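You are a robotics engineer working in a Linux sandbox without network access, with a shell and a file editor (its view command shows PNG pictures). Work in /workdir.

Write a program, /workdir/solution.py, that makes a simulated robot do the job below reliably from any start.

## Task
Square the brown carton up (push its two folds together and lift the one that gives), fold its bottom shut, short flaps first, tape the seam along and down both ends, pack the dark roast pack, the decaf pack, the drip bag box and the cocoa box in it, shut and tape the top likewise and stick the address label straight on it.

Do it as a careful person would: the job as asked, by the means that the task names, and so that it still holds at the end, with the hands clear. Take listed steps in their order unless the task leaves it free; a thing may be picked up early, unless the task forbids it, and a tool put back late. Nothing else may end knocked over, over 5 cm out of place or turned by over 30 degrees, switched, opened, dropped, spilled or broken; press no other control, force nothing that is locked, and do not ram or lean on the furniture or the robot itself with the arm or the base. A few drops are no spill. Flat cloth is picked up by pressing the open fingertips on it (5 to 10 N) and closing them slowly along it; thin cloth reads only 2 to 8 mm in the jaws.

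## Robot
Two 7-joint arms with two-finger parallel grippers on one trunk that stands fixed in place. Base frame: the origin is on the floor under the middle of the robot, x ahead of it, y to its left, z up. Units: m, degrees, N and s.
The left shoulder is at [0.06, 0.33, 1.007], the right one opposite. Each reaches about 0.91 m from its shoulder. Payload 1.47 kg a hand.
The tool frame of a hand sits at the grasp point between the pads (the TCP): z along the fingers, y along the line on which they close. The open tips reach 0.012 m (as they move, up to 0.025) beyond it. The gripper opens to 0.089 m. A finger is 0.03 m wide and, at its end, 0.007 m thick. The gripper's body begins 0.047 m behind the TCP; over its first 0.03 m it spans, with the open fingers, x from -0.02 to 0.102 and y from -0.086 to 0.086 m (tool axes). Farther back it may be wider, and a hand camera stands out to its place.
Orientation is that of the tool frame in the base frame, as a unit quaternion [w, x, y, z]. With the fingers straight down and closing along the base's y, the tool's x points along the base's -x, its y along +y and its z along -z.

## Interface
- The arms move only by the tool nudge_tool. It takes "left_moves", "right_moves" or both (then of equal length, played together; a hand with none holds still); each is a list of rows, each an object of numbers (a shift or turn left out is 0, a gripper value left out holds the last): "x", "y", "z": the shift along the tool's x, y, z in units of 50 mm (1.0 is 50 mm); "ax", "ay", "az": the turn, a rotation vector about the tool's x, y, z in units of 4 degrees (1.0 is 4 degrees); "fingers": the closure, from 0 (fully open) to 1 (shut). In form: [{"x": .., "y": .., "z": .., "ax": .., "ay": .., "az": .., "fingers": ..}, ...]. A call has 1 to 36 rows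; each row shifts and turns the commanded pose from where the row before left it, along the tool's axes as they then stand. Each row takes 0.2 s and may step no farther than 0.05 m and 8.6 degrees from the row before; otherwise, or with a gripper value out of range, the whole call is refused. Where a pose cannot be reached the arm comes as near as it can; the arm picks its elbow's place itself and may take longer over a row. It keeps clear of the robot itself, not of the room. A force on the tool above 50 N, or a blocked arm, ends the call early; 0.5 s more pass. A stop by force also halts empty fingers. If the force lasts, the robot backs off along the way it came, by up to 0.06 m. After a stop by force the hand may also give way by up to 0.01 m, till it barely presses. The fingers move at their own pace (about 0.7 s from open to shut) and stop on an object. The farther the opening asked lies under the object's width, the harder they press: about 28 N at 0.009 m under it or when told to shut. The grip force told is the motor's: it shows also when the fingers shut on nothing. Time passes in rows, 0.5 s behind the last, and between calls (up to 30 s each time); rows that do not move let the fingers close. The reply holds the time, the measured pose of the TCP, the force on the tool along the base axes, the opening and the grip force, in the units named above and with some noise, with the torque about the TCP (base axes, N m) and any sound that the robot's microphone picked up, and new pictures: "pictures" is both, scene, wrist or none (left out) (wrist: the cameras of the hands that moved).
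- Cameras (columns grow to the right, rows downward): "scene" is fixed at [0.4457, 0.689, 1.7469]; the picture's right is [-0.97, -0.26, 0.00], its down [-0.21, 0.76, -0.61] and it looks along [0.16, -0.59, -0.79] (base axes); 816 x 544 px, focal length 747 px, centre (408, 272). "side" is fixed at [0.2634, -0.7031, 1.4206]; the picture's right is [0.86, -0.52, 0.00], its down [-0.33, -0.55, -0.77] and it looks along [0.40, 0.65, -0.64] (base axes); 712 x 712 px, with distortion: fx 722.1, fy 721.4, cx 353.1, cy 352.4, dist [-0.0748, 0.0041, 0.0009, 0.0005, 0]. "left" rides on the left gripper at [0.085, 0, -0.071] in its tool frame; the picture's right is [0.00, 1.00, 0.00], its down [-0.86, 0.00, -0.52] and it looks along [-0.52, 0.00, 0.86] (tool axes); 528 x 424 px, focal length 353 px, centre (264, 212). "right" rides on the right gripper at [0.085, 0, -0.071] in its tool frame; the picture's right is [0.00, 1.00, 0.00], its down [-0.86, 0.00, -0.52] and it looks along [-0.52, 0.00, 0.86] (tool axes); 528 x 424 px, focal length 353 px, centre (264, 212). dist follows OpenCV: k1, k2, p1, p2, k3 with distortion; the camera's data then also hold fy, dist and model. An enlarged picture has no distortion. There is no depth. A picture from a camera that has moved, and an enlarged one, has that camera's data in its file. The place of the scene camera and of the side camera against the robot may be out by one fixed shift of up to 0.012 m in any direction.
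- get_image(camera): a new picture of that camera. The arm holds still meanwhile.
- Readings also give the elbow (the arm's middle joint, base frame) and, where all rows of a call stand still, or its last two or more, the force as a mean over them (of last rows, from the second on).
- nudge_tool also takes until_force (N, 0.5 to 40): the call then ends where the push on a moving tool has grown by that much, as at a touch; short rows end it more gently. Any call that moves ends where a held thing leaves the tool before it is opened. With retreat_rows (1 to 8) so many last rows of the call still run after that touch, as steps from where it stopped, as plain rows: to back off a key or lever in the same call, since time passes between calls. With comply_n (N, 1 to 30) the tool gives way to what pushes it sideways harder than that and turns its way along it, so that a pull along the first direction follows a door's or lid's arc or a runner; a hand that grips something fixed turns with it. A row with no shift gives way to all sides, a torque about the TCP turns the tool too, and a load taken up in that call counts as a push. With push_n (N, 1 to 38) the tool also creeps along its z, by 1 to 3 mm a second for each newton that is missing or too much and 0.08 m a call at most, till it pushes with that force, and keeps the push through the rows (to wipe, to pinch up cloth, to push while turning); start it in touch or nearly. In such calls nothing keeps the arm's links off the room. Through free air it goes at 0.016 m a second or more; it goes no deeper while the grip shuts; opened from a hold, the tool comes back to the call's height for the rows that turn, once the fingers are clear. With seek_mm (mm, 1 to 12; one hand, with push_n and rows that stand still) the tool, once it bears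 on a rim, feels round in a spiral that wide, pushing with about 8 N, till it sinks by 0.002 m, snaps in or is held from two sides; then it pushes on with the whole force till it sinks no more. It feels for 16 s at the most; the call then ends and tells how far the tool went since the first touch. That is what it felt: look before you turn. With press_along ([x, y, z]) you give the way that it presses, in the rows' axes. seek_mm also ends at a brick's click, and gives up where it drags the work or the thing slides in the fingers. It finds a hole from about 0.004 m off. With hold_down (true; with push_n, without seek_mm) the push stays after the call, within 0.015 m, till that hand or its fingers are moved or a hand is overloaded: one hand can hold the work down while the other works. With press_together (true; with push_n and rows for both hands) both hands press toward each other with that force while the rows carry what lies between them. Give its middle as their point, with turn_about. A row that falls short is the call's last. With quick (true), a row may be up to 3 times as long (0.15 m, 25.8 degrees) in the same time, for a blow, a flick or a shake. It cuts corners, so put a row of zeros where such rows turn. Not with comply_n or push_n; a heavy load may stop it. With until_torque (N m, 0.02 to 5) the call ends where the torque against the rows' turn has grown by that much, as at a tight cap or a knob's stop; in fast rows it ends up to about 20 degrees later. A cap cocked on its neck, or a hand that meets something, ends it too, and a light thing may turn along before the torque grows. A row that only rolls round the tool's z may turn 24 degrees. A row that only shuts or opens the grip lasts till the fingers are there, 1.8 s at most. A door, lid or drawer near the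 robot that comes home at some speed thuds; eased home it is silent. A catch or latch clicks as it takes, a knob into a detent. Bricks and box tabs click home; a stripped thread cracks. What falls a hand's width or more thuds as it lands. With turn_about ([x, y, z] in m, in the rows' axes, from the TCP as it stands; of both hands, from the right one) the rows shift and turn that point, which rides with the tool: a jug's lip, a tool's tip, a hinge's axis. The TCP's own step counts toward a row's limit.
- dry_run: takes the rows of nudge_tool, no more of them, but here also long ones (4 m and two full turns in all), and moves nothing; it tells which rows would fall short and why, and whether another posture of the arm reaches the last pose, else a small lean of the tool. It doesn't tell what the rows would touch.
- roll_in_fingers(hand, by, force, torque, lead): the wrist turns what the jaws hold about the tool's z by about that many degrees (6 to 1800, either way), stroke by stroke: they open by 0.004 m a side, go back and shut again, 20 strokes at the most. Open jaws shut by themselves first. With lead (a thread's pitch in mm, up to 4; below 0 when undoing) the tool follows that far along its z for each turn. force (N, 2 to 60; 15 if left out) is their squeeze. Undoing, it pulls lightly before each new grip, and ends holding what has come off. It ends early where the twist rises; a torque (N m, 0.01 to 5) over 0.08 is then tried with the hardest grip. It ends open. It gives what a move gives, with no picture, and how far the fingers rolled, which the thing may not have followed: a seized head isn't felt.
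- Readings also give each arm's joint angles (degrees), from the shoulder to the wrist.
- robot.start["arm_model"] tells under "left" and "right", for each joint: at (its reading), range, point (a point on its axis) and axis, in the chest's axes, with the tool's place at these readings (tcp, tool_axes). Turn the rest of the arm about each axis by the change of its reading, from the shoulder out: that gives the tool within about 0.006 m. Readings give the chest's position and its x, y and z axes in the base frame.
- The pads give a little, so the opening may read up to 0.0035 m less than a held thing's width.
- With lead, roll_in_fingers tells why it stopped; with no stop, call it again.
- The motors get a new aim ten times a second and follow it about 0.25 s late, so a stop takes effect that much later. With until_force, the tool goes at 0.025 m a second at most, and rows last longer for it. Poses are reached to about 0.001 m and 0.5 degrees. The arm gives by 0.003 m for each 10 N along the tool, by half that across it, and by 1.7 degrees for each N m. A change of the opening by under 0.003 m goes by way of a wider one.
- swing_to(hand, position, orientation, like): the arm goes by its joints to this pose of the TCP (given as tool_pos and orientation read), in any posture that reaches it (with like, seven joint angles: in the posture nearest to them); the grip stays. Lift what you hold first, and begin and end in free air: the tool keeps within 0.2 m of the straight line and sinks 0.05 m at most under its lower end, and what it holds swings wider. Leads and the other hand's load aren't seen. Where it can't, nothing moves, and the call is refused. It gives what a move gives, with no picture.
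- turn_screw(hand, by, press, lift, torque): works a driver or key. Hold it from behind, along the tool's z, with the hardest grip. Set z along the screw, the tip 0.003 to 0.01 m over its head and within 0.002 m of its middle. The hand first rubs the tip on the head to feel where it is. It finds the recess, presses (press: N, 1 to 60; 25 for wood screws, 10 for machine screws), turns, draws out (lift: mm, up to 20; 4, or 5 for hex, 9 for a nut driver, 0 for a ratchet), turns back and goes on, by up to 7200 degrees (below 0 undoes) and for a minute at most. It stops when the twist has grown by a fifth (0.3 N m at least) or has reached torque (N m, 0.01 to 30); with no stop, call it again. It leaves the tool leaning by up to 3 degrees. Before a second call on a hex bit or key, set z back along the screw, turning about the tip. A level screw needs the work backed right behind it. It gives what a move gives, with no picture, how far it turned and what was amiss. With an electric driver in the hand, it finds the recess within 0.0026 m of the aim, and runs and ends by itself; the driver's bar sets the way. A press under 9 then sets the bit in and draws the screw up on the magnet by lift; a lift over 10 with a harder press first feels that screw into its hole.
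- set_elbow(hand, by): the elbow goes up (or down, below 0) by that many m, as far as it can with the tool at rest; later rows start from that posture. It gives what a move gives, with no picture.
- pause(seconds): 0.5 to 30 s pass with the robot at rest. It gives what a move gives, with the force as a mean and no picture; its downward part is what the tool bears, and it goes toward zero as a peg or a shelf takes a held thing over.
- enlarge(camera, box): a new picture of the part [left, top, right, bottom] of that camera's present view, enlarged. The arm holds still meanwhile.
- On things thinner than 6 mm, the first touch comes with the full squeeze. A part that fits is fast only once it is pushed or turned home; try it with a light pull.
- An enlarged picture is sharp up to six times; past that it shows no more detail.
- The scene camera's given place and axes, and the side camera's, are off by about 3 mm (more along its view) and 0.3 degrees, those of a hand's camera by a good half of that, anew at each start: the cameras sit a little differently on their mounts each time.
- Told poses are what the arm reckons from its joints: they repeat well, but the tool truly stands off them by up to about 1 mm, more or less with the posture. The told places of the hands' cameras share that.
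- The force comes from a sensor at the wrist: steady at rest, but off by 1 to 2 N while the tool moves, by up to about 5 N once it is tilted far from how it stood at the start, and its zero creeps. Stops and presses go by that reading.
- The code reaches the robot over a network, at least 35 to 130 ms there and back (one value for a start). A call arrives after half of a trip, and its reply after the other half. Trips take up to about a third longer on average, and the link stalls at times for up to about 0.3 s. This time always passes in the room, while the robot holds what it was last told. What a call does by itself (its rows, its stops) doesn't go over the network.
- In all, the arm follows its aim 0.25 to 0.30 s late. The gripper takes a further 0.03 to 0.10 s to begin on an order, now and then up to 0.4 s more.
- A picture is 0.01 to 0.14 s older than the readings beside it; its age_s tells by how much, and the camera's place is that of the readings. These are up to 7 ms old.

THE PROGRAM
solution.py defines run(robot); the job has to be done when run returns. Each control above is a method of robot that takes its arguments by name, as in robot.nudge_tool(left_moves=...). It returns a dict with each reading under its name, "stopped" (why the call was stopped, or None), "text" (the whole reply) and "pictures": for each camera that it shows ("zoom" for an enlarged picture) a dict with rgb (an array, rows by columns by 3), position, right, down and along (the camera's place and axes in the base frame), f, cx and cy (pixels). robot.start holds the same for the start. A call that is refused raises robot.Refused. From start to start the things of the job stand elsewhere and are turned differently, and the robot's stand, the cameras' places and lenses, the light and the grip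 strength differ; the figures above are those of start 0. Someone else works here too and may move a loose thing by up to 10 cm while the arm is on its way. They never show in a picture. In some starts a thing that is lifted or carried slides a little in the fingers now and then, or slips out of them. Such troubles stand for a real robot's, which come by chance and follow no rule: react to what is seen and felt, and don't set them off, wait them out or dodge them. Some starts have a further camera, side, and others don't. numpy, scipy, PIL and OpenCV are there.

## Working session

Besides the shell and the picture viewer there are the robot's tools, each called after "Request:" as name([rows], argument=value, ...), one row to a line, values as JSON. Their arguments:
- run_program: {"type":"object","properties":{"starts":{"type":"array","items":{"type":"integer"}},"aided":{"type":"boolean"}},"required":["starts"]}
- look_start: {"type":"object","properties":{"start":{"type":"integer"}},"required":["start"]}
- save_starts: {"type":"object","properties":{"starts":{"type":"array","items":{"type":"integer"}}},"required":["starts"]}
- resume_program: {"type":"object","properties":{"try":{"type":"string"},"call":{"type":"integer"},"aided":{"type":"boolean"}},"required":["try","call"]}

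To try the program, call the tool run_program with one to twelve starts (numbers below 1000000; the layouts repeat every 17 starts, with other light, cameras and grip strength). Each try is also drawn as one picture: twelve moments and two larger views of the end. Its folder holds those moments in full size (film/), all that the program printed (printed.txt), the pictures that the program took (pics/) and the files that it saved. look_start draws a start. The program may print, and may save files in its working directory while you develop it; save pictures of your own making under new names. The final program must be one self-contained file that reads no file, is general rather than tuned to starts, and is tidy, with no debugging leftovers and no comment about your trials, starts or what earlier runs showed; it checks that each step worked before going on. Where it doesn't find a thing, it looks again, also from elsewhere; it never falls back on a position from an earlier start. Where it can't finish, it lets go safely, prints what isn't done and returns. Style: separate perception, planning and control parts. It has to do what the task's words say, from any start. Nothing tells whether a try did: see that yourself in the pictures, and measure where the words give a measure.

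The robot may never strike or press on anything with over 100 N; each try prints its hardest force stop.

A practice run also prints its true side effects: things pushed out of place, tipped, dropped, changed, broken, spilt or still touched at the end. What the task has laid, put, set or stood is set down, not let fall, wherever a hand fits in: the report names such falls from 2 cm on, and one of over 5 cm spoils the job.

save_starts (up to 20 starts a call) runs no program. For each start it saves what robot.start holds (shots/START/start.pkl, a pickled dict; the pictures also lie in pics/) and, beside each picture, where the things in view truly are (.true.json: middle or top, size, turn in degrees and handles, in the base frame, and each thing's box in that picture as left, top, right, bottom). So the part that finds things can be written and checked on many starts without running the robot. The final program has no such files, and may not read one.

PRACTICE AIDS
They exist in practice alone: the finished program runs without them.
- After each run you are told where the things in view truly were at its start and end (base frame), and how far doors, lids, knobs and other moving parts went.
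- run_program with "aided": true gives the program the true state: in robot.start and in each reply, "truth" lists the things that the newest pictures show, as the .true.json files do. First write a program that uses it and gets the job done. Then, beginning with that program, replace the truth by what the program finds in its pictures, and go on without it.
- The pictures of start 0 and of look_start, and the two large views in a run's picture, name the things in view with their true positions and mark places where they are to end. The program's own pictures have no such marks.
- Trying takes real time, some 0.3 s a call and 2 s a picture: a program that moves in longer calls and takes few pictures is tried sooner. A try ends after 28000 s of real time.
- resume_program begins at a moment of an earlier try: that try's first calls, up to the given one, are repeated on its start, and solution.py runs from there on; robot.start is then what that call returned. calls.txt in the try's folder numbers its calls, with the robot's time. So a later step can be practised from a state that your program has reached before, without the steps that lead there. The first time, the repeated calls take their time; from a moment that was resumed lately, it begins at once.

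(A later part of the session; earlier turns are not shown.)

Request:
run_program(starts=[100,101,102,103,104,105,106,107,108,109,110,111])

```text
start 100: the program ran to its end; ended at 366 s after 178 calls; force stops 0; side effects: parcel gun is still touched; picture: runs/066_start100/film.png
truly, at the start (base frame, m): brown carton middle [0.647, 0.043, 0.742], turned -91.0 degrees; dark roast pack middle [0.567, 0.209, 0.762], turned -4.0 degrees; brown carton inside top [0.597, 0.043, 0.838], turned -91.0 degrees; decaf pack middle [0.584, -0.319, 0.762], turned 175.0 degrees; drip bag box middle [0.604, 0.36, 0.76], turned 147.0 degrees; cocoa box middle [0.762, -0.336, 0.761], turned -10.0 degrees; address label middle [0.786, 0.304, 0.815], turned -75.0 degrees; brown carton back bottom flap middle [0.541, -0.146, 0.752], turned to 0.0 degrees (shut 90.0, open 0.0); brown carton back wall middle [0.645, -0.147, 0.752], turned to 178.0 degrees (shut 90.0, open 0.0); brown carton front bottom flap middle [0.543, 0.044, 0.742], turned to 0.0 degrees (shut 90.0, open 0.0); brown carton left bottom flap middle [0.547, 0.059, 0.749], turned to 0.0 degrees (shut 90.0, open 0.0); brown carton left wall middle [0.647, 0.058, 0.749], turned to 2.0 degrees (shut 90.0, open 0.0); brown carton back top flap middle [0.749, -0.148, 0.752], turned to 0.0 degrees (shut 90.0, open 0.0)
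truly, at the end (base frame, m): brown carton middle [0.694, 0.102, 0.891], turned 150.0 degrees; dark roast pack middle [0.567, 0.209, 0.762], turned -4.0 degrees; brown carton inside top [0.645, 0.019, 0.941], turned 150.0 degrees; decaf pack middle [0.564, -0.338, 0.762], turned 175.0 degrees; drip bag box middle [0.604, 0.36, 0.76], turned 147.0 degrees; cocoa box middle [0.762, -0.336, 0.761], turned -10.0 degrees; address label middle [0.786, 0.304, 0.815], turned -75.0 degrees; red tape gun middle [0.873, -0.11, 1.117], turned 141.0 degrees; brown carton left bottom flap middle [0.699, -0.013, 0.945], turned to 87.5 degrees (shut 90.0, open 0.0); brown carton right wall middle [0.548, 0.075, 0.891], turned to 89.8 degrees (shut 90.0, open 0.0); brown carton right bottom flap middle [0.589, 0.051, 0.945], turned to 87.8 degrees (shut 90.0, open 0.0); brown carton left wall middle [0.741, -0.038, 0.891], turned to 89.8 degrees (shut 90.0, open 0.0); brown carton front bottom flap middle [0.676, 0.072, 0.98], turned to 47.6 degrees (shut 90.0, open 0.0); brown carton back bottom flap middle [0.614, -0.032, 0.977], turned to 51.2 degrees (shut 90.0, open 0.0); leaflet middle [1.005, -0.095, 0.873], turned -103.0 degrees; brown carton right top flap middle [0.548, 0.076, 0.792], turned to 0.1 degrees (shut 90.0, open 0.0)
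truly, parts that move: brown carton back bottom flap turns from 90 (shut) to 0 (open) degrees: 0 at the start, 0 to 90.3 on the way, 51.2 at the end; brown carton back wall turns from 90 (shut) to 0 (open) degrees: 178 at the start, 45 to 178 on the way, 90.2 at the end; brown carton front bottom flap turns from 90 (shut) to 0 (open) degrees: 0 at the start, 0 to 89.3 on the way, 47.6 at the end; brown carton left bottom flap turns from 90 (shut) to 0 (open) degrees: 0 at the start, -0.3 to 97.1 on the way, 87.5 at the end; brown carton left wall turns from 90 (shut) to 0 (open) degrees: 2 at the start, 2 to 135 on the way, 89.8 at the end; brown carton back top flap turns from 90 (shut) to 0 (open) degrees: 0 at the start, -1.2 to 3 on the way, -1.2 at the end; brown carton right bottom flap turns from 90 (shut) to 0 (open) degrees: -0 at the start, -0 to 96.7 on the way, 87.8 at the end; brown carton right wall turns from 90 (shut) to 0 (open) degrees: 2 at the start, 2 to 97.5 on the way, 89.8 at the end
While taping its bottom: it has slipped out of the fingers.
While taping its bottom: a pose is out of reach.
While taping its bottom: a pose is out of reach.
Gave up taping its bottom: a pose is out of reach.
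The hands stay where they are: a pose is out of reach.
Not done: taping its bottom; putting the tape gun back; turning it over; packing the dark roast pack; packing the decaf pack; packing the drip bag box; packing the cocoa box; folding its top shut; taping its top; putting the tape gun back; sticking the label on.

start 101: the program ran to its end; ended at 895 s after 469 calls; force stops 0; side effects: none; picture: runs/066_start101/film.png
truly, at the start (base frame, m): brown carton middle [0.678, -0.035, 0.742], turned -94.0 degrees; dark roast pack middle [0.615, 0.31, 0.762], turned -143.0 degrees; brown carton inside top [0.629, -0.032, 0.838], turned -94.0 degrees; decaf pack middle [0.641, -0.402, 0.762], turned -14.0 degrees; drip bag box middle [0.726, 0.149, 0.76], turned 110.0 degrees; cocoa box middle [0.858, -0.316, 0.761], turned -26.0 degrees; address label middle [0.729, 0.314, 0.815], turned -97.0 degrees; brown carton back bottom flap middle [0.562, -0.217, 0.752], turned to 0.0 degrees (shut 90.0, open 0.0); brown carton right bottom flap middle [0.564, -0.233, 0.745], turned to -0.0 degrees (shut 90.0, open 0.0); brown carton back wall middle [0.665, -0.225, 0.752], turned to 178.0 degrees (shut 90.0, open 0.0); brown carton right wall middle [0.664, -0.24, 0.745], turned to 2.0 degrees (shut 90.0, open 0.0); brown carton front bottom flap middle [0.575, -0.028, 0.742], turned to 0.0 degrees (shut 90.0, open 0.0); brown carton left bottom flap middle [0.58, -0.013, 0.749], turned to 0.0 degrees (shut 90.0, open 0.0)
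truly, at the end (base frame, m): brown carton middle [0.676, 0.036, 0.797], turned -42.0 degrees; dark roast pack middle [0.569, -0.002, 0.769], turned 139.0 degrees; brown carton inside top [0.612, -0.037, 0.748], turned -42.0 degrees; decaf pack middle [0.655, -0.077, 0.769], turned 139.0 degrees; drip bag box middle [0.576, -0.007, 0.811], turned -41.0 degrees; cocoa box middle [0.645, -0.069, 0.812], turned 139.0 degrees; address label middle [0.642, -0.003, 0.855], turned -131.0 degrees; brown carton back top flap middle [0.581, -0.075, 0.853], turned to 90.0 degrees (shut 90.0, open 0.0); brown carton back wall middle [0.549, -0.111, 0.797], turned to 90.8 degrees (shut 90.0, open 0.0); brown carton right top flap middle [0.66, -0.08, 0.849], turned to 89.8 degrees (shut 90.0, open 0.0); brown carton left top flap middle [0.565, 0.005, 0.849], turned to 89.8 degrees (shut 90.0, open 0.0); brown carton left wall middle [0.529, 0.037, 0.797], turned to 89.2 degrees (shut 90.0, open 0.0); brown carton right wall middle [0.696, -0.112, 0.797], turned to 89.2 degrees (shut 90.0, open 0.0); brown carton front top flap middle [0.644, 0.0, 0.853], turned to 90.1 degrees (shut 90.0, open 0.0); brown carton back bottom flap middle [0.581, -0.075, 0.742], turned to 90.0 degrees (shut 90.0, open 0.0); label feeder middle [0.757, 0.311, 0.777], turned -97.0 degrees
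truly, parts that move: brown carton back bottom flap turns from 90 (shut) to 0 (open) degrees: 0 at the start, 0 to 90.3 on the way, 90 at the end; brown carton right bottom flap turns from 90 (shut) to 0 (open) degrees: -0 at the start, -0 to 97 on the way, 89.8 at the end; brown carton back wall turns from 90 (shut) to 0 (open) degrees: 178 at the start, 47 to 178 on the way, 90.8 at the end; brown carton right wall turns from 90 (shut) to 0 (open) degrees: 2 at the start, 2 to 133 on the way, 89.2 at the end; brown carton front bottom flap turns from 90 (shut) to 0 (open) degrees: 0 at the start, 0 to 90.2 on the way, 90 at the end; brown carton left bottom flap turns from 90 (shut) to 0 (open) degrees: 0 at the start, -0.1 to 97.2 on the way, 89.8 at the end; brown carton right top flap turns from 90 (shut) to 0 (open) degrees: -0 at the start, -0.2 to 96.6 on the way, 89.8 at the end; brown carton back top flap turns from 90 (shut) to 0 (open) degrees: 0 at the start, -0.6 to 90.3 on the way, 90 at the end
The carton is packed, taped and labelled.

start 102: the program ran to its end; ended at 935 s after 494 calls; force stops 0; side effects: none; picture: runs/066_start102/film.png
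truly, at the start (base frame, m): brown carton middle [0.651, -0.057, 0.742], turned -100.0 degrees; dark roast pack middle [0.549, 0.25, 0.762], turned -173.0 degrees; brown carton inside top [0.602, -0.049, 0.838], turned -100.0 degrees; decaf pack middle [0.603, -0.402, 0.762], turned -12.0 degrees; drip bag box middle [0.665, 0.134, 0.76], turned -173.0 degrees; cocoa box middle [0.793, -0.38, 0.761], turned -6.0 degrees; address label middle [0.654, 0.247, 0.815], turned -86.0 degrees
truly, at the end (base frame, m): brown carton middle [0.675, 0.012, 0.797], turned -41.0 degrees; dark roast pack middle [0.57, -0.026, 0.769], turned 139.0 degrees; brown carton inside top [0.611, -0.061, 0.748], turned -41.0 degrees; decaf pack middle [0.657, -0.099, 0.769], turned 139.0 degrees; drip bag box middle [0.575, -0.03, 0.811], turned 139.0 degrees; cocoa box middle [0.647, -0.092, 0.812], turned 139.0 degrees; address label middle [0.64, -0.028, 0.855], turned -131.0 degrees; brown carton back top flap middle [0.582, -0.099, 0.853], turned to 90.0 degrees (shut 90.0, open 0.0); brown carton back wall middle [0.55, -0.136, 0.797], turned to 91.0 degrees (shut 90.0, open 0.0); brown carton left top flap middle [0.565, -0.019, 0.849], turned to 89.8 degrees (shut 90.0, open 0.0); label feeder middle [0.682, 0.249, 0.777], turned -86.0 degrees; brown carton front top flap middle [0.643, -0.024, 0.853], turned to 90.1 degrees (shut 90.0, open 0.0); brown carton right wall middle [0.697, -0.135, 0.797], turned to 89.0 degrees (shut 90.0, open 0.0); brown carton left wall middle [0.528, 0.012, 0.797], turned to 89.0 degrees (shut 90.0, open 0.0); brown carton back bottom flap middle [0.582, -0.099, 0.742], turned to 90.0 degrees (shut 90.0, open 0.0)
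truly, parts that move: brown carton back bottom flap turns from 90 (shut) to 0 (open) degrees: 0 at the start, 0 to 90.2 on the way, 90 at the end; brown carton right bottom flap turns from 90 (shut) to 0 (open) degrees: -0 at the start, -0 to 97.1 on the way, 89.8 at the end; brown carton back wall turns from 90 (shut) to 0 (open) degrees: 178 at the start, 45 to 178 on the way, 91 at the end; brown carton back top flap turns from 90 (shut) to 0 (open) degrees: 0 at the start, -0.9 to 90.3 on the way, 90 at the end; brown carton right wall turns from 90 (shut) to 0 (open) degrees: 2 at the start, 2 to 97.5 on the way, 89 at the end; brown carton right top flap turns from 90 (shut) to 0 (open) degrees: -0 at the start, -0.4 to 96.3 on the way, 89.8 at the end; brown carton front top flap turns from 90 (shut) to 0 (open) degrees: 0 at the start, -0.9 to 90.3 on the way, 90.1 at the end; brown carton left wall turns from 90 (shut) to 0 (open) degrees: 2 at the start, 2 to 135 on the way, 89 at the end
While taping its top: it has slipped out of the fingers.
The carton is packed, taped and labelled.

start 103: the program ran to its end; ended at 1008 s after 552 calls; force stops 0; side effects: none; picture: runs/066_start103/film.png
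truly, at the start (base frame, m): brown carton middle [0.68, 0.035, 0.742], turned -90.0 degrees; dark roast pack middle [0.588, 0.385, 0.762], turned -69.0 degrees; brown carton inside top [0.63, 0.035, 0.838], turned -90.0 degrees; decaf pack middle [0.585, -0.332, 0.762], turned -2.0 degrees; drip bag box middle [0.543, 0.261, 0.76], turned -33.0 degrees; cocoa box middle [0.693, -0.322, 0.761], turned -1.0 degrees; address label middle [0.678, 0.335, 0.815], turned -90.0 degrees; brown carton back bottom flap middle [0.576, -0.155, 0.752], turned to 0.0 degrees (shut 90.0, open 0.0); brown carton right bottom flap middle [0.58, -0.17, 0.745], turned to -0.0 degrees (shut 90.0, open 0.0); brown carton front bottom flap middle [0.576, 0.035, 0.742], turned to 0.0 degrees (shut 90.0, open 0.0); brown carton left bottom flap middle [0.58, 0.05, 0.749], turned to 0.0 degrees (shut 90.0, open 0.0); brown carton back wall middle [0.68, -0.155, 0.752], turned to 178.0 degrees (shut 90.0, open 0.0)
truly, at the end (base frame, m): brown carton middle [0.675, 0.038, 0.797], turned -42.0 degrees; dark roast pack middle [0.569, 0.003, 0.769], turned 138.0 degrees; brown carton inside top [0.611, -0.034, 0.748], turned -42.0 degrees; decaf pack middle [0.653, -0.071, 0.769], turned 138.0 degrees; drip bag box middle [0.574, -0.002, 0.811], turned -41.0 degrees; cocoa box middle [0.643, -0.063, 0.812], turned 138.0 degrees; address label middle [0.64, -0.002, 0.855], turned -131.0 degrees; brown carton back top flap middle [0.58, -0.072, 0.853], turned to 90.0 degrees (shut 90.0, open 0.0); brown carton back wall middle [0.548, -0.108, 0.797], turned to 90.8 degrees (shut 90.0, open 0.0); brown carton right top flap middle [0.659, -0.078, 0.849], turned to 89.8 degrees (shut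 90.0, open 0.0); brown carton left top flap middle [0.564, 0.008, 0.849], turned to 89.8 degrees (shut 90.0, open 0.0); brown carton left wall middle [0.528, 0.039, 0.797], turned to 89.2 degrees (shut 90.0, open 0.0); label feeder middle [0.706, 0.335, 0.777], turned -90.0 degrees; brown carton right wall middle [0.695, -0.109, 0.797], turned to 89.2 degrees (shut 90.0, open 0.0); brown carton front top flap middle [0.643, 0.002, 0.853], turned to 90.1 degrees (shut 90.0, open 0.0); brown carton back bottom flap middle [0.58, -0.072, 0.742], turned to 90.0 degrees (shut 90.0, open 0.0)
truly, parts that move: brown carton back bottom flap turns from 90 (shut) to 0 (open) degrees: 0 at the start, 0 to 90.3 on the way, 90 at the end; brown carton right bottom flap turns from 90 (shut) to 0 (open) degrees: -0 at the start, -0 to 97 on the way, 89.8 at the end; brown carton front bottom flap turns from 90 (shut) to 0 (open) degrees: 0 at the start, 0 to 90.2 on the way, 90 at the end; brown carton left bottom flap turns from 90 (shut) to 0 (open) degrees: 0 at the start, -0.2 to 97.1 on the way, 89.8 at the end; brown carton back wall turns from 90 (shut) to 0 (open) degrees: 178 at the start, 45.9 to 178 on the way, 90.8 at the end; brown carton right wall turns from 90 (shut) to 0 (open) degrees: 2 at the start, 2 to 134.1 on the way, 89.2 at the end; brown carton right top flap turns from 90 (shut) to 0 (open) degrees: -0 at the start, -0.3 to 96.7 on the way, 89.8 at the end; brown carton back top flap turns from 90 (shut) to 0 (open) degrees: 0 at the start, -0.8 to 90.3 on the way, 90 at the end
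While taping its bottom: the tape does not stick.
While packing the cocoa box: it has slipped out of the fingers.
The carton is packed, taped and labelled.

start 104: the program ran to its end; ended at 885 s after 472 calls; force stops 0; side effects: none; picture: runs/066_start104/film.png
truly, at the start (base frame, m): brown carton middle [0.68, -0.015, 0.742], turned -90.0 degrees; dark roast pack middle [0.54, 0.241, 0.762], turned -98.0 degrees; brown carton inside top [0.63, -0.015, 0.838], turned -90.0 degrees; decaf pack middle [0.585, -0.382, 0.762], turned -2.0 degrees; drip bag box middle [0.715, 0.162, 0.76], turned -3.0 degrees; cocoa box middle [0.741, -0.373, 0.761], turned -12.0 degrees; address label middle [0.678, 0.285, 0.815], turned -90.0 degrees; brown carton back bottom flap middle [0.576, -0.205, 0.752], turned to 0.0 degrees (shut 90.0, open 0.0); brown carton right bottom flap middle [0.58, -0.22, 0.745], turned to -0.0 degrees (shut 90.0, open 0.0); brown carton front bottom flap middle [0.576, -0.015, 0.742], turned to 0.0 degrees (shut 90.0, open 0.0); brown carton left bottom flap middle [0.58, 0.0, 0.749], turned to 0.0 degrees (shut 90.0, open 0.0); brown carton back wall middle [0.68, -0.205, 0.752], turned to 178.0 degrees (shut 90.0, open 0.0); brown carton right wall middle [0.68, -0.22, 0.745], turned to 2.0 degrees (shut 90.0, open 0.0); label feeder middle [0.706, 0.285, 0.777], turned -90.0 degrees; brown carton left wall middle [0.68, 0.0, 0.749], turned to 2.0 degrees (shut 90.0, open 0.0)
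truly, at the end (base frame, m): brown carton middle [0.674, 0.038, 0.797], turned -41.0 degrees; dark roast pack middle [0.566, 0.0, 0.769], turned -41.0 degrees; brown carton inside top [0.61, -0.035, 0.748], turned -41.0 degrees; decaf pack middle [0.651, -0.075, 0.769], turned 139.0 degrees; drip bag box middle [0.571, -0.005, 0.811], turned -41.0 degrees; cocoa box middle [0.643, -0.068, 0.812], turned 139.0 degrees; address label middle [0.639, -0.001, 0.855], turned -131.0 degrees; brown carton back top flap middle [0.581, -0.074, 0.853], turned to 90.0 degrees (shut 90.0, open 0.0); brown carton back wall middle [0.549, -0.111, 0.797], turned to 91.3 degrees (shut 90.0, open 0.0); brown carton right top flap middle [0.658, -0.079, 0.849], turned to 89.8 degrees (shut 90.0, open 0.0); brown carton left top flap middle [0.564, 0.006, 0.849], turned to 89.8 degrees (shut 90.0, open 0.0); brown carton left wall middle [0.527, 0.037, 0.797], turned to 88.7 degrees (shut 90.0, open 0.0); label feeder middle [0.706, 0.285, 0.777], turned -90.0 degrees; brown carton right wall middle [0.695, -0.11, 0.797], turned to 88.7 degrees (shut 90.0, open 0.0); brown carton front top flap middle [0.642, 0.001, 0.853], turned to 90.1 degrees (shut 90.0, open 0.0); brown carton back bottom flap middle [0.581, -0.074, 0.742], turned to 90.0 degrees (shut 90.0, open 0.0)
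truly, parts that move: brown carton back bottom flap turns from 90 (shut) to 0 (open) degrees: 0 at the start, -0.7 to 90.3 on the way, 90 at the end; brown carton right bottom flap turns from 90 (shut) to 0 (open) degrees: -0 at the start, -0 to 96.3 on the way, 89.8 at the end; brown carton front bottom flap turns from 90 (shut) to 0 (open) degrees: 0 at the start, 0 to 90.2 on the way, 90 at the end; brown carton left bottom flap turns from 90 (shut) to 0 (open) degrees: 0 at the start, 0 to 96.8 on the way, 89.8 at the end; brown carton back wall turns from 90 (shut) to 0 (open) degrees: 178 at the start, 45.3 to 178 on the way, 91.3 at the end; brown carton right wall turns from 90 (shut) to 0 (open) degrees: 2 at the start, 2 to 134.7 on the way, 88.7 at the end; brown carton left wall turns from 90 (shut) to 0 (open) degrees: 2 at the start, 2 to 134.7 on the way, 88.7 at the end; brown carton left top flap turns from 90 (shut) to 0 (open) degrees: 0 at the start, 0 to 95.8 on the way, 89.8 at the end
While squaring the carton up: the left hand has met nothing.
The carton is packed, taped and labelled.

start 105: the program ran to its end; ended at 936 s after 488 calls; force stops 0; side effects: none; picture: runs/066_start105/film.png
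truly, at the start (base frame, m): brown carton middle [0.648, 0.022, 0.742], turned -88.0 degrees; dark roast pack middle [0.567, 0.272, 0.762], turned -90.0 degrees; brown carton inside top [0.598, 0.02, 0.838], turned -88.0 degrees; decaf pack middle [0.601, -0.317, 0.762], turned -10.0 degrees; drip bag box middle [0.706, 0.206, 0.76], turned -176.0 degrees; cocoa box middle [0.77, -0.325, 0.761], turned -153.0 degrees; address label middle [0.642, 0.326, 0.815], turned -90.0 degrees; label feeder middle [0.67, 0.325, 0.777], turned -90.0 degrees; brown carton back bottom flap middle [0.551, -0.172, 0.752], turned to 0.0 degrees (shut 90.0, open 0.0); brown carton left bottom flap middle [0.547, 0.033, 0.749], turned to 0.0 degrees (shut 90.0, open 0.0); brown carton front bottom flap middle [0.544, 0.018, 0.742], turned to 0.0 degrees (shut 90.0, open 0.0); brown carton left wall middle [0.647, 0.037, 0.749], turned to 2.0 degrees (shut 90.0, open 0.0); brown carton back wall middle [0.654, -0.168, 0.752], turned to 178.0 degrees (shut 90.0, open 0.0); brown carton left top flap middle [0.747, 0.04, 0.749], turned to 0.0 degrees (shut 90.0, open 0.0); brown carton front top flap middle [0.752, 0.025, 0.742], turned to 0.0 degrees (shut 90.0, open 0.0)
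truly, at the end (base frame, m): brown carton middle [0.679, 0.034, 0.797], turned -41.0 degrees; dark roast pack middle [0.577, -0.003, 0.769], turned -41.0 degrees; brown carton inside top [0.615, -0.039, 0.748], turned -41.0 degrees; decaf pack middle [0.663, -0.078, 0.769], turned 139.0 degrees; drip bag box middle [0.579, -0.008, 0.811], turned 138.0 degrees; cocoa box middle [0.654, -0.071, 0.812], turned -42.0 degrees; address label middle [0.645, -0.006, 0.855], turned -131.0 degrees; brown carton back top flap middle [0.587, -0.079, 0.853], turned to 90.0 degrees (shut 90.0, open 0.0); brown carton back wall middle [0.556, -0.115, 0.797], turned to 91.8 degrees (shut 90.0, open 0.0); label feeder middle [0.67, 0.325, 0.777], turned -90.0 degrees; brown carton right top flap middle [0.664, -0.084, 0.849], turned to 89.9 degrees (shut 90.0, open 0.0); brown carton left top flap middle [0.57, 0.002, 0.849], turned to 89.8 degrees (shut 90.0, open 0.0); brown carton left wall middle [0.533, 0.033, 0.797], turned to 88.2 degrees (shut 90.0, open 0.0); brown carton right wall middle [0.701, -0.115, 0.797], turned to 88.2 degrees (shut 90.0, open 0.0); brown carton front top flap middle [0.647, -0.002, 0.853], turned to 90.1 degrees (shut 90.0, open 0.0); brown carton back bottom flap middle [0.587, -0.079, 0.742], turned to 90.0 degrees (shut 90.0, open 0.0)
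truly, parts that move: brown carton back bottom flap turns from 90 (shut) to 0 (open) degrees: 0 at the start, -1.5 to 90.3 on the way, 90 at the end; brown carton left bottom flap turns from 90 (shut) to 0 (open) degrees: 0 at the start, -0.1 to 97.1 on the way, 89.8 at the end; brown carton front bottom flap turns from 90 (shut) to 0 (open) degrees: 0 at the start, -0.2 to 90.2 on the way, 90 at the end; brown carton left wall turns from 90 (shut) to 0 (open) degrees: 2 at the start, 2 to 134.9 on the way, 88.2 at the end; brown carton back wall turns from 90 (shut) to 0 (open) degrees: 178 at the start, 45.1 to 178 on the way, 91.8 at the end; brown carton left top flap turns from 90 (shut) to 0 (open) degrees: 0 at the start, 0 to 96.8 on the way, 89.8 at the end; brown carton front top flap turns from 90 (shut) to 0 (open) degrees: 0 at the start, 0 to 90.3 on the way, 90.1 at the end; brown carton back top flap turns from 90 (shut) to 0 (open) degrees: 0 at the start, -0.8 to 90.3 on the way, 90 at the end
While packing the cocoa box: the right hand has met nothing.
The carton is packed, taped and labelled.

start 106: the program ran to its end; ended at 871 s after 460 calls; force stops 0; side effects: none; picture: runs/066_start106/film.png
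truly, at the start (base frame, m): brown carton middle [0.694, 0.093, 0.742], turned -105.0 degrees; dark roast pack middle [0.621, 0.399, 0.762], turned -149.0 degrees; brown carton inside top [0.646, 0.106, 0.838], turned -105.0 degrees; decaf pack middle [0.562, -0.261, 0.762], turned 10.0 degrees; drip bag box middle [0.694, 0.271, 0.76], turned -3.0 degrees; cocoa box middle [0.763, -0.271, 0.761], turned -11.0 degrees; address label middle [0.758, 0.414, 0.815], turned -120.0 degrees; brown carton back bottom flap middle [0.546, -0.064, 0.752], turned to 0.0 degrees (shut 90.0, open 0.0); brown carton right bottom flap middle [0.545, -0.08, 0.745], turned to -0.0 degrees (shut 90.0, open 0.0); brown carton back wall middle [0.646, -0.091, 0.752], turned to 178.0 degrees (shut 90.0, open 0.0); brown carton right wall middle [0.642, -0.106, 0.745], turned to 2.0 degrees (shut 90.0, open 0.0); brown carton right top flap middle [0.739, -0.131, 0.745], turned to -0.0 degrees (shut 90.0, open 0.0); brown carton back top flap middle [0.746, -0.117, 0.752], turned to 0.0 degrees (shut 90.0, open 0.0); brown carton front bottom flap middle [0.594, 0.119, 0.742], turned to 0.0 degrees (shut 90.0, open 0.0); brown carton left bottom flap middle [0.601, 0.133, 0.749], turned to 0.0 degrees (shut 90.0, open 0.0); brown carton left wall middle [0.698, 0.108, 0.749], turned to 2.0 degrees (shut 90.0, open 0.0)
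truly, at the end (base frame, m): brown carton middle [0.677, 0.033, 0.797], turned -42.0 degrees; dark roast pack middle [0.573, -0.004, 0.769], turned 137.0 degrees; brown carton inside top [0.612, -0.039, 0.748], turned -42.0 degrees; decaf pack middle [0.656, -0.079, 0.769], turned 138.0 degrees; drip bag box middle [0.577, -0.009, 0.811], turned -42.0 degrees; cocoa box middle [0.647, -0.071, 0.812], turned 138.0 degrees; address label middle [0.641, -0.005, 0.855], turned -132.0 degrees; brown carton back top flap middle [0.582, -0.077, 0.853], turned to 90.0 degrees (shut 90.0, open 0.0); brown carton back wall middle [0.55, -0.113, 0.797], turned to 91.0 degrees (shut 90.0, open 0.0); brown carton right top flap middle [0.66, -0.083, 0.849], turned to 89.8 degrees (shut 90.0, open 0.0); brown carton left top flap middle [0.566, 0.003, 0.849], turned to 89.8 degrees (shut 90.0, open 0.0); brown carton left wall middle [0.53, 0.034, 0.797], turned to 89.0 degrees (shut 90.0, open 0.0); brown carton right wall middle [0.697, -0.115, 0.797], turned to 89.0 degrees (shut 90.0, open 0.0); brown carton front top flap middle [0.645, -0.003, 0.853], turned to 90.1 degrees (shut 90.0, open 0.0); brown carton back bottom flap middle [0.582, -0.077, 0.742], turned to 90.0 degrees (shut 90.0, open 0.0)
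truly, parts that move: brown carton back bottom flap turns from 90 (shut) to 0 (open) degrees: 0 at the start, 0 to 90.3 on the way, 90 at the end; brown carton right bottom flap turns from 90 (shut) to 0 (open) degrees: -0 at the start, -0 to 96.6 on the way, 89.8 at the end; brown carton back wall turns from 90 (shut) to 0 (open) degrees: 178 at the start, 45.7 to 178 on the way, 91 at the end; brown carton right wall turns from 90 (shut) to 0 (open) degrees: 2 at the start, 2 to 134.3 on the way, 89 at the end; brown carton right top flap turns from 90 (shut) to 0 (open) degrees: -0 at the start, -0.7 to 96.7 on the way, 89.8 at the end; brown carton back top flap turns from 90 (shut) to 0 (open) degrees: 0 at the start, -1 to 90.3 on the way, 90 at the end; brown carton front bottom flap turns from 90 (shut) to 0 (open) degrees: 0 at the start, 0 to 90.3 on the way, 90 at the end; brown carton left bottom flap turns from 90 (shut) to 0 (open) degrees: 0 at the start, 0 to 97.2 on the way, 89.8 at the end
The carton is packed, taped and labelled.

start 107: the program ran to its end; ended at 848 s after 453 calls; force stops 0; side effects: none; picture: runs/066_start107/film.png
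truly, at the start (base frame, m): brown carton middle [0.641, -0.076, 0.742], turned -97.0 degrees; dark roast pack middle [0.542, 0.22, 0.762], turned -98.0 degrees; brown carton inside top [0.592, -0.071, 0.838], turned -97.0 degrees; decaf pack middle [0.588, -0.423, 0.762], turned -7.0 degrees; drip bag box middle [0.798, 0.073, 0.76], turned 0.0 degrees; cocoa box middle [0.696, -0.443, 0.761], turned -1.0 degrees; address label middle [0.68, 0.266, 0.815], turned -86.0 degrees; brown carton left bottom flap middle [0.543, -0.05, 0.749], turned to 0.0 degrees (shut 90.0, open 0.0); brown carton front bottom flap middle [0.538, -0.065, 0.742], turned to 0.0 degrees (shut 90.0, open 0.0); brown carton left wall middle [0.643, -0.061, 0.749], turned to 2.0 degrees (shut 90.0, open 0.0); label feeder middle [0.708, 0.267, 0.777], turned -86.0 degrees; brown carton left top flap middle [0.742, -0.073, 0.749], turned to 0.0 degrees (shut 90.0, open 0.0); brown carton front top flap middle [0.744, -0.088, 0.742], turned to 0.0 degrees (shut 90.0, open 0.0); brown carton back bottom flap middle [0.516, -0.253, 0.752], turned to 0.0 degrees (shut 90.0, open 0.0)
truly, at the end (base frame, m): brown carton middle [0.677, 0.028, 0.797], turned -42.0 degrees; decaf pack middle [0.659, -0.082, 0.769], turned 139.0 degrees; drip bag box middle [0.575, -0.011, 0.811], turned -41.0 degrees; cocoa box middle [0.649, -0.074, 0.812], turned 139.0 degrees; address label middle [0.639, -0.007, 0.855], turned -132.0 degrees; brown carton back top flap middle [0.581, -0.081, 0.853], turned to 89.9 degrees (shut 90.0, open 0.0); brown carton back wall middle [0.549, -0.117, 0.797], turned to 90.3 degrees (shut 90.0, open 0.0); brown carton right top flap middle [0.66, -0.087, 0.849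], turned to 89.8 degrees (shut 90.0, open 0.0); brown carton left top flap middle [0.566, -0.002, 0.849], turned to 89.8 degrees (shut 90.0, open 0.0); brown carton left wall middle [0.529, 0.03, 0.797], turned to 89.7 degrees (shut 90.0, open 0.0); label feeder middle [0.708, 0.267, 0.777], turned -86.0 degrees; brown carton right wall middle [0.696, -0.119, 0.797], turned to 89.7 degrees (shut 90.0, open 0.0); brown carton front top flap middle [0.645, -0.008, 0.853], turned to 90.1 degrees (shut 90.0, open 0.0); brown carton back bottom flap middle [0.581, -0.081, 0.742], turned to 90.0 degrees (shut 90.0, open 0.0); brown carton right bottom flap middle [0.66, -0.087, 0.745], turned to 89.8 degrees (shut 90.0, open 0.0)
truly, parts that move: brown carton left bottom flap turns from 90 (shut) to 0 (open) degrees: 0 at the start, -0.3 to 96.3 on the way, 89.8 at the end; brown carton front bottom flap turns from 90 (shut) to 0 (open) degrees: 0 at the start, 0 to 90.2 on the way, 90 at the end; brown carton left wall turns from 90 (shut) to 0 (open) degrees: 2 at the start, 2 to 135 on the way, 89.7 at the end; brown carton left top flap turns from 90 (shut) to 0 (open) degrees: 0 at the start, 0 to 96 on the way, 89.8 at the end; brown carton front top flap turns from 90 (shut) to 0 (open) degrees: 0 at the start, -0.7 to 90.2 on the way, 90.1 at the end; brown carton back bottom flap turns from 90 (shut) to 0 (open) degrees: 0 at the start, 0 to 90.3 on the way, 90 at the end; brown carton right bottom flap turns from 90 (shut) to 0 (open) degrees: -0 at the start, -0 to 96.5 on the way, 89.8 at the end; brown carton back wall turns from 90 (shut) to 0 (open) degrees: 178 at the start, 45 to 178 on the way, 90.3 at the end
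While squaring the carton up: the right hand has met nothing.
The carton is packed, taped and labelled.

start 108: the program ran to its end; ended at 950 s after 483 calls; force stops 0; side effects: none; picture: runs/066_start108/film.png
truly, at the start (base frame, m): brown carton middle [0.68, -0.065, 0.742], turned -90.0 degrees; dark roast pack middle [0.547, 0.092, 0.762], turned 17.0 degrees; brown carton inside top [0.63, -0.065, 0.838], turned -90.0 degrees; decaf pack middle [0.585, -0.432, 0.762], turned -2.0 degrees; drip bag box middle [0.715, 0.112, 0.76], turned -3.0 degrees; cocoa box middle [0.71, -0.432, 0.761], turned 2.0 degrees; address label middle [0.678, 0.235, 0.815], turned -90.0 degrees; brown carton left bottom flap middle [0.58, -0.05, 0.749], turned to 0.0 degrees (shut 90.0, open 0.0); brown carton front bottom flap middle [0.576, -0.065, 0.742], turned to 0.0 degrees (shut 90.0, open 0.0); label feeder middle [0.706, 0.235, 0.777], turned -90.0 degrees; brown carton left wall middle [0.68, -0.05, 0.749], turned to 2.0 degrees (shut 90.0, open 0.0); brown carton back bottom flap middle [0.576, -0.255, 0.752], turned to 0.0 degrees (shut 90.0, open 0.0); brown carton right bottom flap middle [0.58, -0.27, 0.745], turned to -0.0 degrees (shut 90.0, open 0.0); brown carton left top flap middle [0.78, -0.05, 0.749], turned to 0.0 degrees (shut 90.0, open 0.0); brown carton front top flap middle [0.784, -0.065, 0.742], turned to 0.0 degrees (shut 90.0, open 0.0); brown carton back wall middle [0.68, -0.255, 0.752], turned to 178.0 degrees (shut 90.0, open 0.0)
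truly, at the end (base frame, m): brown carton middle [0.674, 0.003, 0.797], turned -42.0 degrees; dark roast pack middle [0.57, -0.033, 0.769], turned -42.0 degrees; brown carton inside top [0.609, -0.069, 0.748], turned -42.0 degrees; decaf pack middle [0.656, -0.109, 0.769], turned 138.0 degrees; drip bag box middle [0.575, -0.037, 0.811], turned -42.0 degrees; cocoa box middle [0.646, -0.099, 0.812], turned 139.0 degrees; address label middle [0.64, -0.038, 0.855], turned -132.0 degrees; brown carton back top flap middle [0.581, -0.109, 0.853], turned to 90.0 degrees (shut 90.0, open 0.0); brown carton back wall middle [0.549, -0.145, 0.797], turned to 91.8 degrees (shut 90.0, open 0.0); brown carton right top flap middle [0.658, -0.114, 0.849], turned to 89.8 degrees (shut 90.0, open 0.0); brown carton left top flap middle [0.565, -0.027, 0.849], turned to 89.8 degrees (shut 90.0, open 0.0); brown carton front top flap middle [0.642, -0.033, 0.853], turned to 90.1 degrees (shut 90.0, open 0.0); brown carton right wall middle [0.695, -0.145, 0.797], turned to 88.2 degrees (shut 90.0, open 0.0); label feeder middle [0.706, 0.235, 0.777], turned -90.0 degrees; brown carton back bottom flap middle [0.581, -0.109, 0.742], turned to 90.0 degrees (shut 90.0, open 0.0); brown carton left wall middle [0.528, 0.003, 0.797], turned to 88.2 degrees (shut 90.0, open 0.0)
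truly, parts that move: brown carton left bottom flap turns from 90 (shut) to 0 (open) degrees: 0 at the start, 0 to 96.7 on the way, 89.8 at the end; brown carton front bottom flap turns from 90 (shut) to 0 (open) degrees: 0 at the start, 0 to 90.2 on the way, 90 at the end; brown carton left wall turns from 90 (shut) to 0 (open) degrees: 2 at the start, 2 to 135 on the way, 88.2 at the end; brown carton back bottom flap turns from 90 (shut) to 0 (open) degrees: 0 at the start, -0.9 to 90.3 on the way, 90 at the end; brown carton right bottom flap turns from 90 (shut) to 0 (open) degrees: -0 at the start, -0 to 96.4 on the way, 89.8 at the end; brown carton left top flap turns from 90 (shut) to 0 (open) degrees: 0 at the start, 0 to 96.5 on the way, 89.8 at the end; brown carton front top flap turns from 90 (shut) to 0 (open) degrees: 0 at the start, 0 to 90.2 on the way, 90.1 at the end; brown carton back wall turns from 90 (shut) to 0 (open) degrees: 178 at the start, 45 to 178 on the way, 91.8 at the end
While squaring the carton up: the right hand has met nothing.
The carton is packed, taped and labelled.

start 109: the program ran to its end; ended at 895 s after 476 calls; force stops 0; side effects: none; picture: runs/066_start109/film.png
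truly, at the start (base frame, m): brown carton middle [0.655, 0.1, 0.742], turned -90.0 degrees; dark roast pack middle [0.588, 0.28, 0.762], turned -95.0 degrees; brown carton inside top [0.605, 0.099, 0.838], turned -90.0 degrees; decaf pack middle [0.587, -0.27, 0.762], turned -26.0 degrees; drip bag box middle [0.876, 0.254, 0.76], turned -134.0 degrees; cocoa box middle [0.754, -0.317, 0.761], turned -1.0 degrees; address label middle [0.636, 0.43, 0.815], turned -94.0 degrees; brown carton left bottom flap middle [0.555, 0.114, 0.749], turned to 0.0 degrees (shut 90.0, open 0.0); brown carton front bottom flap middle [0.551, 0.099, 0.742], turned to 0.0 degrees (shut 90.0, open 0.0); red tape gun middle [0.679, -0.435, 0.769], turned -2.0 degrees; brown carton left wall middle [0.654, 0.115, 0.749], turned to 2.0 degrees (shut 90.0, open 0.0); label feeder middle [0.664, 0.429, 0.777], turned -94.0 degrees
truly, at the end (base frame, m): brown carton middle [0.675, 0.038, 0.797], turned -41.0 degrees; dark roast pack middle [0.571, 0.0, 0.769], turned -41.0 degrees; brown carton inside top [0.611, -0.035, 0.748], turned -41.0 degrees; decaf pack middle [0.656, -0.075, 0.769], turned 139.0 degrees; drip bag box middle [0.575, -0.004, 0.811], turned -41.0 degrees; cocoa box middle [0.646, -0.066, 0.812], turned 139.0 degrees; address label middle [0.642, 0.0, 0.855], turned -132.0 degrees; brown carton back top flap middle [0.582, -0.074, 0.853], turned to 89.9 degrees (shut 90.0, open 0.0); brown carton back wall middle [0.55, -0.11, 0.797], turned to 91.3 degrees (shut 90.0, open 0.0); brown carton left top flap middle [0.565, 0.007, 0.849], turned to 89.8 degrees (shut 90.0, open 0.0); label feeder middle [0.664, 0.429, 0.777], turned -94.0 degrees; brown carton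 left wall middle [0.528, 0.038, 0.797], turned to 88.7 degrees (shut 90.0, open 0.0); brown carton right wall middle [0.696, -0.11, 0.797], turned to 88.7 degrees (shut 90.0, open 0.0); brown carton front top flap middle [0.643, 0.002, 0.853], turned to 90.1 degrees (shut 90.0, open 0.0); red tape gun middle [0.686, -0.431, 0.769], turned -2.0 degrees; brown carton back bottom flap middle [0.582, -0.074, 0.742], turned to 90.0 degrees (shut 90.0, open 0.0)
truly, parts that move: brown carton left bottom flap turns from 90 (shut) to 0 (open) degrees: 0 at the start, -0.3 to 96.6 on the way, 89.8 at the end; brown carton front bottom flap turns from 90 (shut) to 0 (open) degrees: 0 at the start, 0 to 90.2 on the way, 90 at the end; brown carton left wall turns from 90 (shut) to 0 (open) degrees: 2 at the start, 2 to 135 on the way, 88.7 at the end; brown carton back bottom flap turns from 90 (shut) to 0 (open) degrees: 0 at the start, -1.4 to 90.3 on the way, 90 at the end; brown carton back wall turns from 90 (shut) to 0 (open) degrees: 178 at the start, 45 to 178 on the way, 91.3 at the end; brown carton back top flap turns from 90 (shut) to 0 (open) degrees: 0 at the start, -0.6 to 90.3 on the way, 89.9 at the end; brown carton right bottom flap turns from 90 (shut) to 0 (open) degrees: -0 at the start, -0 to 96.4 on the way, 89.8 at the end; brown carton right wall turns from 90 (shut) to 0 (open) degrees: 2 at the start, 2 to 97.5 on the way, 88.7 at the end
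While packing the cocoa box: the right hand has met nothing.
The carton is packed, taped and labelled.

start 110: the program ran to its end; ended at 831 s after 434 calls; force stops 0; side effects: none; picture: runs/066_start110/film.png
truly, at the start (base frame, m): brown carton middle [0.658, 0.144, 0.742], turned -84.0 degrees; dark roast pack middle [0.593, 0.354, 0.762], turned -29.0 degrees; brown carton inside top [0.609, 0.139, 0.838], turned -84.0 degrees; decaf pack middle [0.58, -0.205, 0.762], turned 21.0 degrees; drip bag box middle [0.71, 0.32, 0.76], turned 3.0 degrees; cocoa box middle [0.715, -0.256, 0.761], turned 83.0 degrees; address label middle [0.728, 0.471, 0.815], turned -120.0 degrees; brown carton back bottom flap middle [0.575, -0.055, 0.752], turned to 0.0 degrees (shut 90.0, open 0.0); brown carton back wall middle [0.678, -0.045, 0.752], turned to 178.0 degrees (shut 90.0, open 0.0); brown carton front bottom flap middle [0.555, 0.133, 0.742], turned to 0.0 degrees (shut 90.0, open 0.0); brown carton left bottom flap middle [0.557, 0.149, 0.749], turned to 0.0 degrees (shut 90.0, open 0.0); brown carton left wall middle [0.657, 0.159, 0.749], turned to 2.0 degrees (shut 90.0, open 0.0); brown carton back top flap middle [0.781, -0.034, 0.752], turned to 0.0 degrees (shut 90.0, open 0.0); brown carton left top flap middle [0.756, 0.17, 0.749], turned to 0.0 degrees (shut 90.0, open 0.0); brown carton front top flap middle [0.761, 0.155, 0.742], turned to 0.0 degrees (shut 90.0, open 0.0)
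truly, at the end (base frame, m): brown carton middle [0.673, 0.038, 0.797], turned -42.0 degrees; dark roast pack middle [0.567, 0.0, 0.769], turned -41.0 degrees; brown carton inside top [0.608, -0.034, 0.748], turned -42.0 degrees; decaf pack middle [0.653, -0.076, 0.769], turned 139.0 degrees; drip bag box middle [0.573, -0.006, 0.811], turned -42.0 degrees; cocoa box middle [0.643, -0.066, 0.812], turned 139.0 degrees; address label middle [0.635, 0.0, 0.855], turned -132.0 degrees; brown carton back top flap middle [0.58, -0.074, 0.853], turned to 90.0 degrees (shut 90.0, open 0.0); brown carton back wall middle [0.548, -0.11, 0.797], turned to 91.9 degrees (shut 90.0, open 0.0); brown carton right top flap middle [0.657, -0.08, 0.849], turned to 89.8 degrees (shut 90.0, open 0.0); brown carton left top flap middle [0.564, 0.007, 0.849], turned to 89.8 degrees (shut 90.0, open 0.0); brown carton left wall middle [0.527, 0.038, 0.797], turned to 88.1 degrees (shut 90.0, open 0.0); brown carton right wall middle [0.694, -0.111, 0.797], turned to 88.1 degrees (shut 90.0, open 0.0); brown carton front top flap middle [0.641, 0.002, 0.853], turned to 90.1 degrees (shut 90.0, open 0.0); brown carton back bottom flap middle [0.58, -0.074, 0.742], turned to 90.0 degrees (shut 90.0, open 0.0)
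truly, parts that move: brown carton back bottom flap turns from 90 (shut) to 0 (open) degrees: 0 at the start, -1.5 to 90.3 on the way, 90 at the end; brown carton back wall turns from 90 (shut) to 0 (open) degrees: 178 at the start, 45 to 178 on the way, 91.9 at the end; brown carton front bottom flap turns from 90 (shut) to 0 (open) degrees: 0 at the start, 0 to 90.2 on the way, 90 at the end; brown carton left bottom flap turns from 90 (shut) to 0 (open) degrees: 0 at the start, -0.5 to 97 on the way, 89.8 at the end; brown carton left wall turns from 90 (shut) to 0 (open) degrees: 2 at the start, 2 to 135 on the way, 88.1 at the end; brown carton back top flap turns from 90 (shut) to 0 (open) degrees: 0 at the start, -0.3 to 90.3 on the way, 90 at the end; brown carton left top flap turns from 90 (shut) to 0 (open) degrees: 0 at the start, 0 to 96.3 on the way, 89.8 at the end; brown carton front top flap turns from 90 (shut) to 0 (open) degrees: 0 at the start, -0.8 to 90.2 on the way, 90.1 at the end
The carton is packed, taped and labelled.

start 111: the program ran to its end; ended at 358 s after 174 calls; force stops 1, the hardest at 50 N; side effects: none; picture: runs/066_start111/film.png
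truly, at the start (base frame, m): brown carton middle [0.68, 0.035, 0.742], turned -90.0 degrees; dark roast pack middle [0.563, 0.354, 0.762], turned 164.0 degrees; brown carton inside top [0.63, 0.035, 0.838], turned -90.0 degrees; decaf pack middle [0.585, -0.332, 0.762], turned -2.0 degrees; drip bag box middle [0.644, 0.202, 0.76], turned -113.0 degrees; cocoa box middle [0.727, -0.314, 0.761], turned -87.0 degrees; address label middle [0.678, 0.335, 0.815], turned -90.0 degrees; red tape gun middle [0.689, -0.461, 0.769], turned 10.0 degrees; brown carton left bottom flap middle [0.58, 0.05, 0.749], turned to 0.0 degrees (shut 90.0, open 0.0); brown carton front bottom flap middle [0.576, 0.035, 0.742], turned to 0.0 degrees (shut 90.0, open 0.0)
truly, at the end (base frame, m): brown carton middle [0.681, 0.035, 0.891], turned 137.0 degrees; dark roast pack middle [0.563, 0.354, 0.762], turned 164.0 degrees; brown carton inside top [0.615, -0.035, 0.941], turned 137.0 degrees; decaf pack middle [0.585, -0.332, 0.762], turned -2.0 degrees; drip bag box middle [0.618, 0.209, 0.76], turned -113.0 degrees; cocoa box middle [0.753, -0.314, 0.761], turned -87.0 degrees; address label middle [0.678, 0.335, 0.815], turned -90.0 degrees; brown carton back bottom flap middle [0.575, -0.079, 0.977], turned to 51.9 degrees (shut 90.0, open 0.0); brown carton back wall middle [0.549, -0.106, 0.891], turned to 90.1 degrees (shut 90.0, open 0.0); brown carton right wall middle [0.533, 0.04, 0.891], turned to 89.9 degrees (shut 90.0, open 0.0); brown carton left bottom flap middle [0.662, -0.079, 0.945], turned to 87.7 degrees (shut 90.0, open 0.0); brown carton right bottom flap middle [0.569, 0.008, 0.945], turned to 87.7 degrees (shut 90.0, open 0.0); brown carton left wall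 middle [0.697, -0.112, 0.891], turned to 89.9 degrees (shut 90.0, open 0.0); brown carton back top flap middle [0.55, -0.106, 0.788], turned to 1.1 degrees (shut 90.0, open 0.0); brown carton front bottom flap middle [0.655, 0.008, 0.977], turned to 51.9 degrees (shut 90.0, open 0.0); brown carton right top flap middle [0.533, 0.041, 0.792], turned to 0.1 degrees (shut 90.0, open 0.0)
truly, parts that move: brown carton left bottom flap turns from 90 (shut) to 0 (open) degrees: 0 at the start, -0.4 to 96.7 on the way, 87.7 at the end; brown carton front bottom flap turns from 90 (shut) to 0 (open) degrees: 0 at the start, 0 to 90.2 on the way, 51.9 at the end; brown carton left wall turns from 90 (shut) to 0 (open) degrees: 2 at the start, 2 to 135 on the way, 89.9 at the end; brown carton left top flap turns from 90 (shut) to 0 (open) degrees: 0 at the start, 0 to 0 on the way, 0 at the end; brown carton front top flap turns from 90 (shut) to 0 (open) degrees: 0 at the start, 0 to 5 on the way, 1.4 at the end; brown carton back wall turns from 90 (shut) to 0 (open) degrees: 178 at the start, 45 to 178 on the way, 90.1 at the end; brown carton back bottom flap turns from 90 (shut) to 0 (open) degrees: 0 at the start, 0 to 90.2 on the way, 51.9 at the end; brown carton back top flap turns from 90 (shut) to 0 (open) degrees: 0 at the start, -0.2 to 3.7 on the way, 1.1 at the end
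While taping its bottom: the tape does not stick.
Gave up taping its bottom: the arm was stopped in row 12 (right hand): the force on the tool passed its limit at 50 N (the readings are from after the stop).
Not done: taping its bottom; putting the tape gun back; turning it over; packing the dark roast pack; packing the decaf pack; packing the drip bag box; packing the cocoa box; folding its top shut; taping its top; putting the tape gun back; sticking the label on.
```

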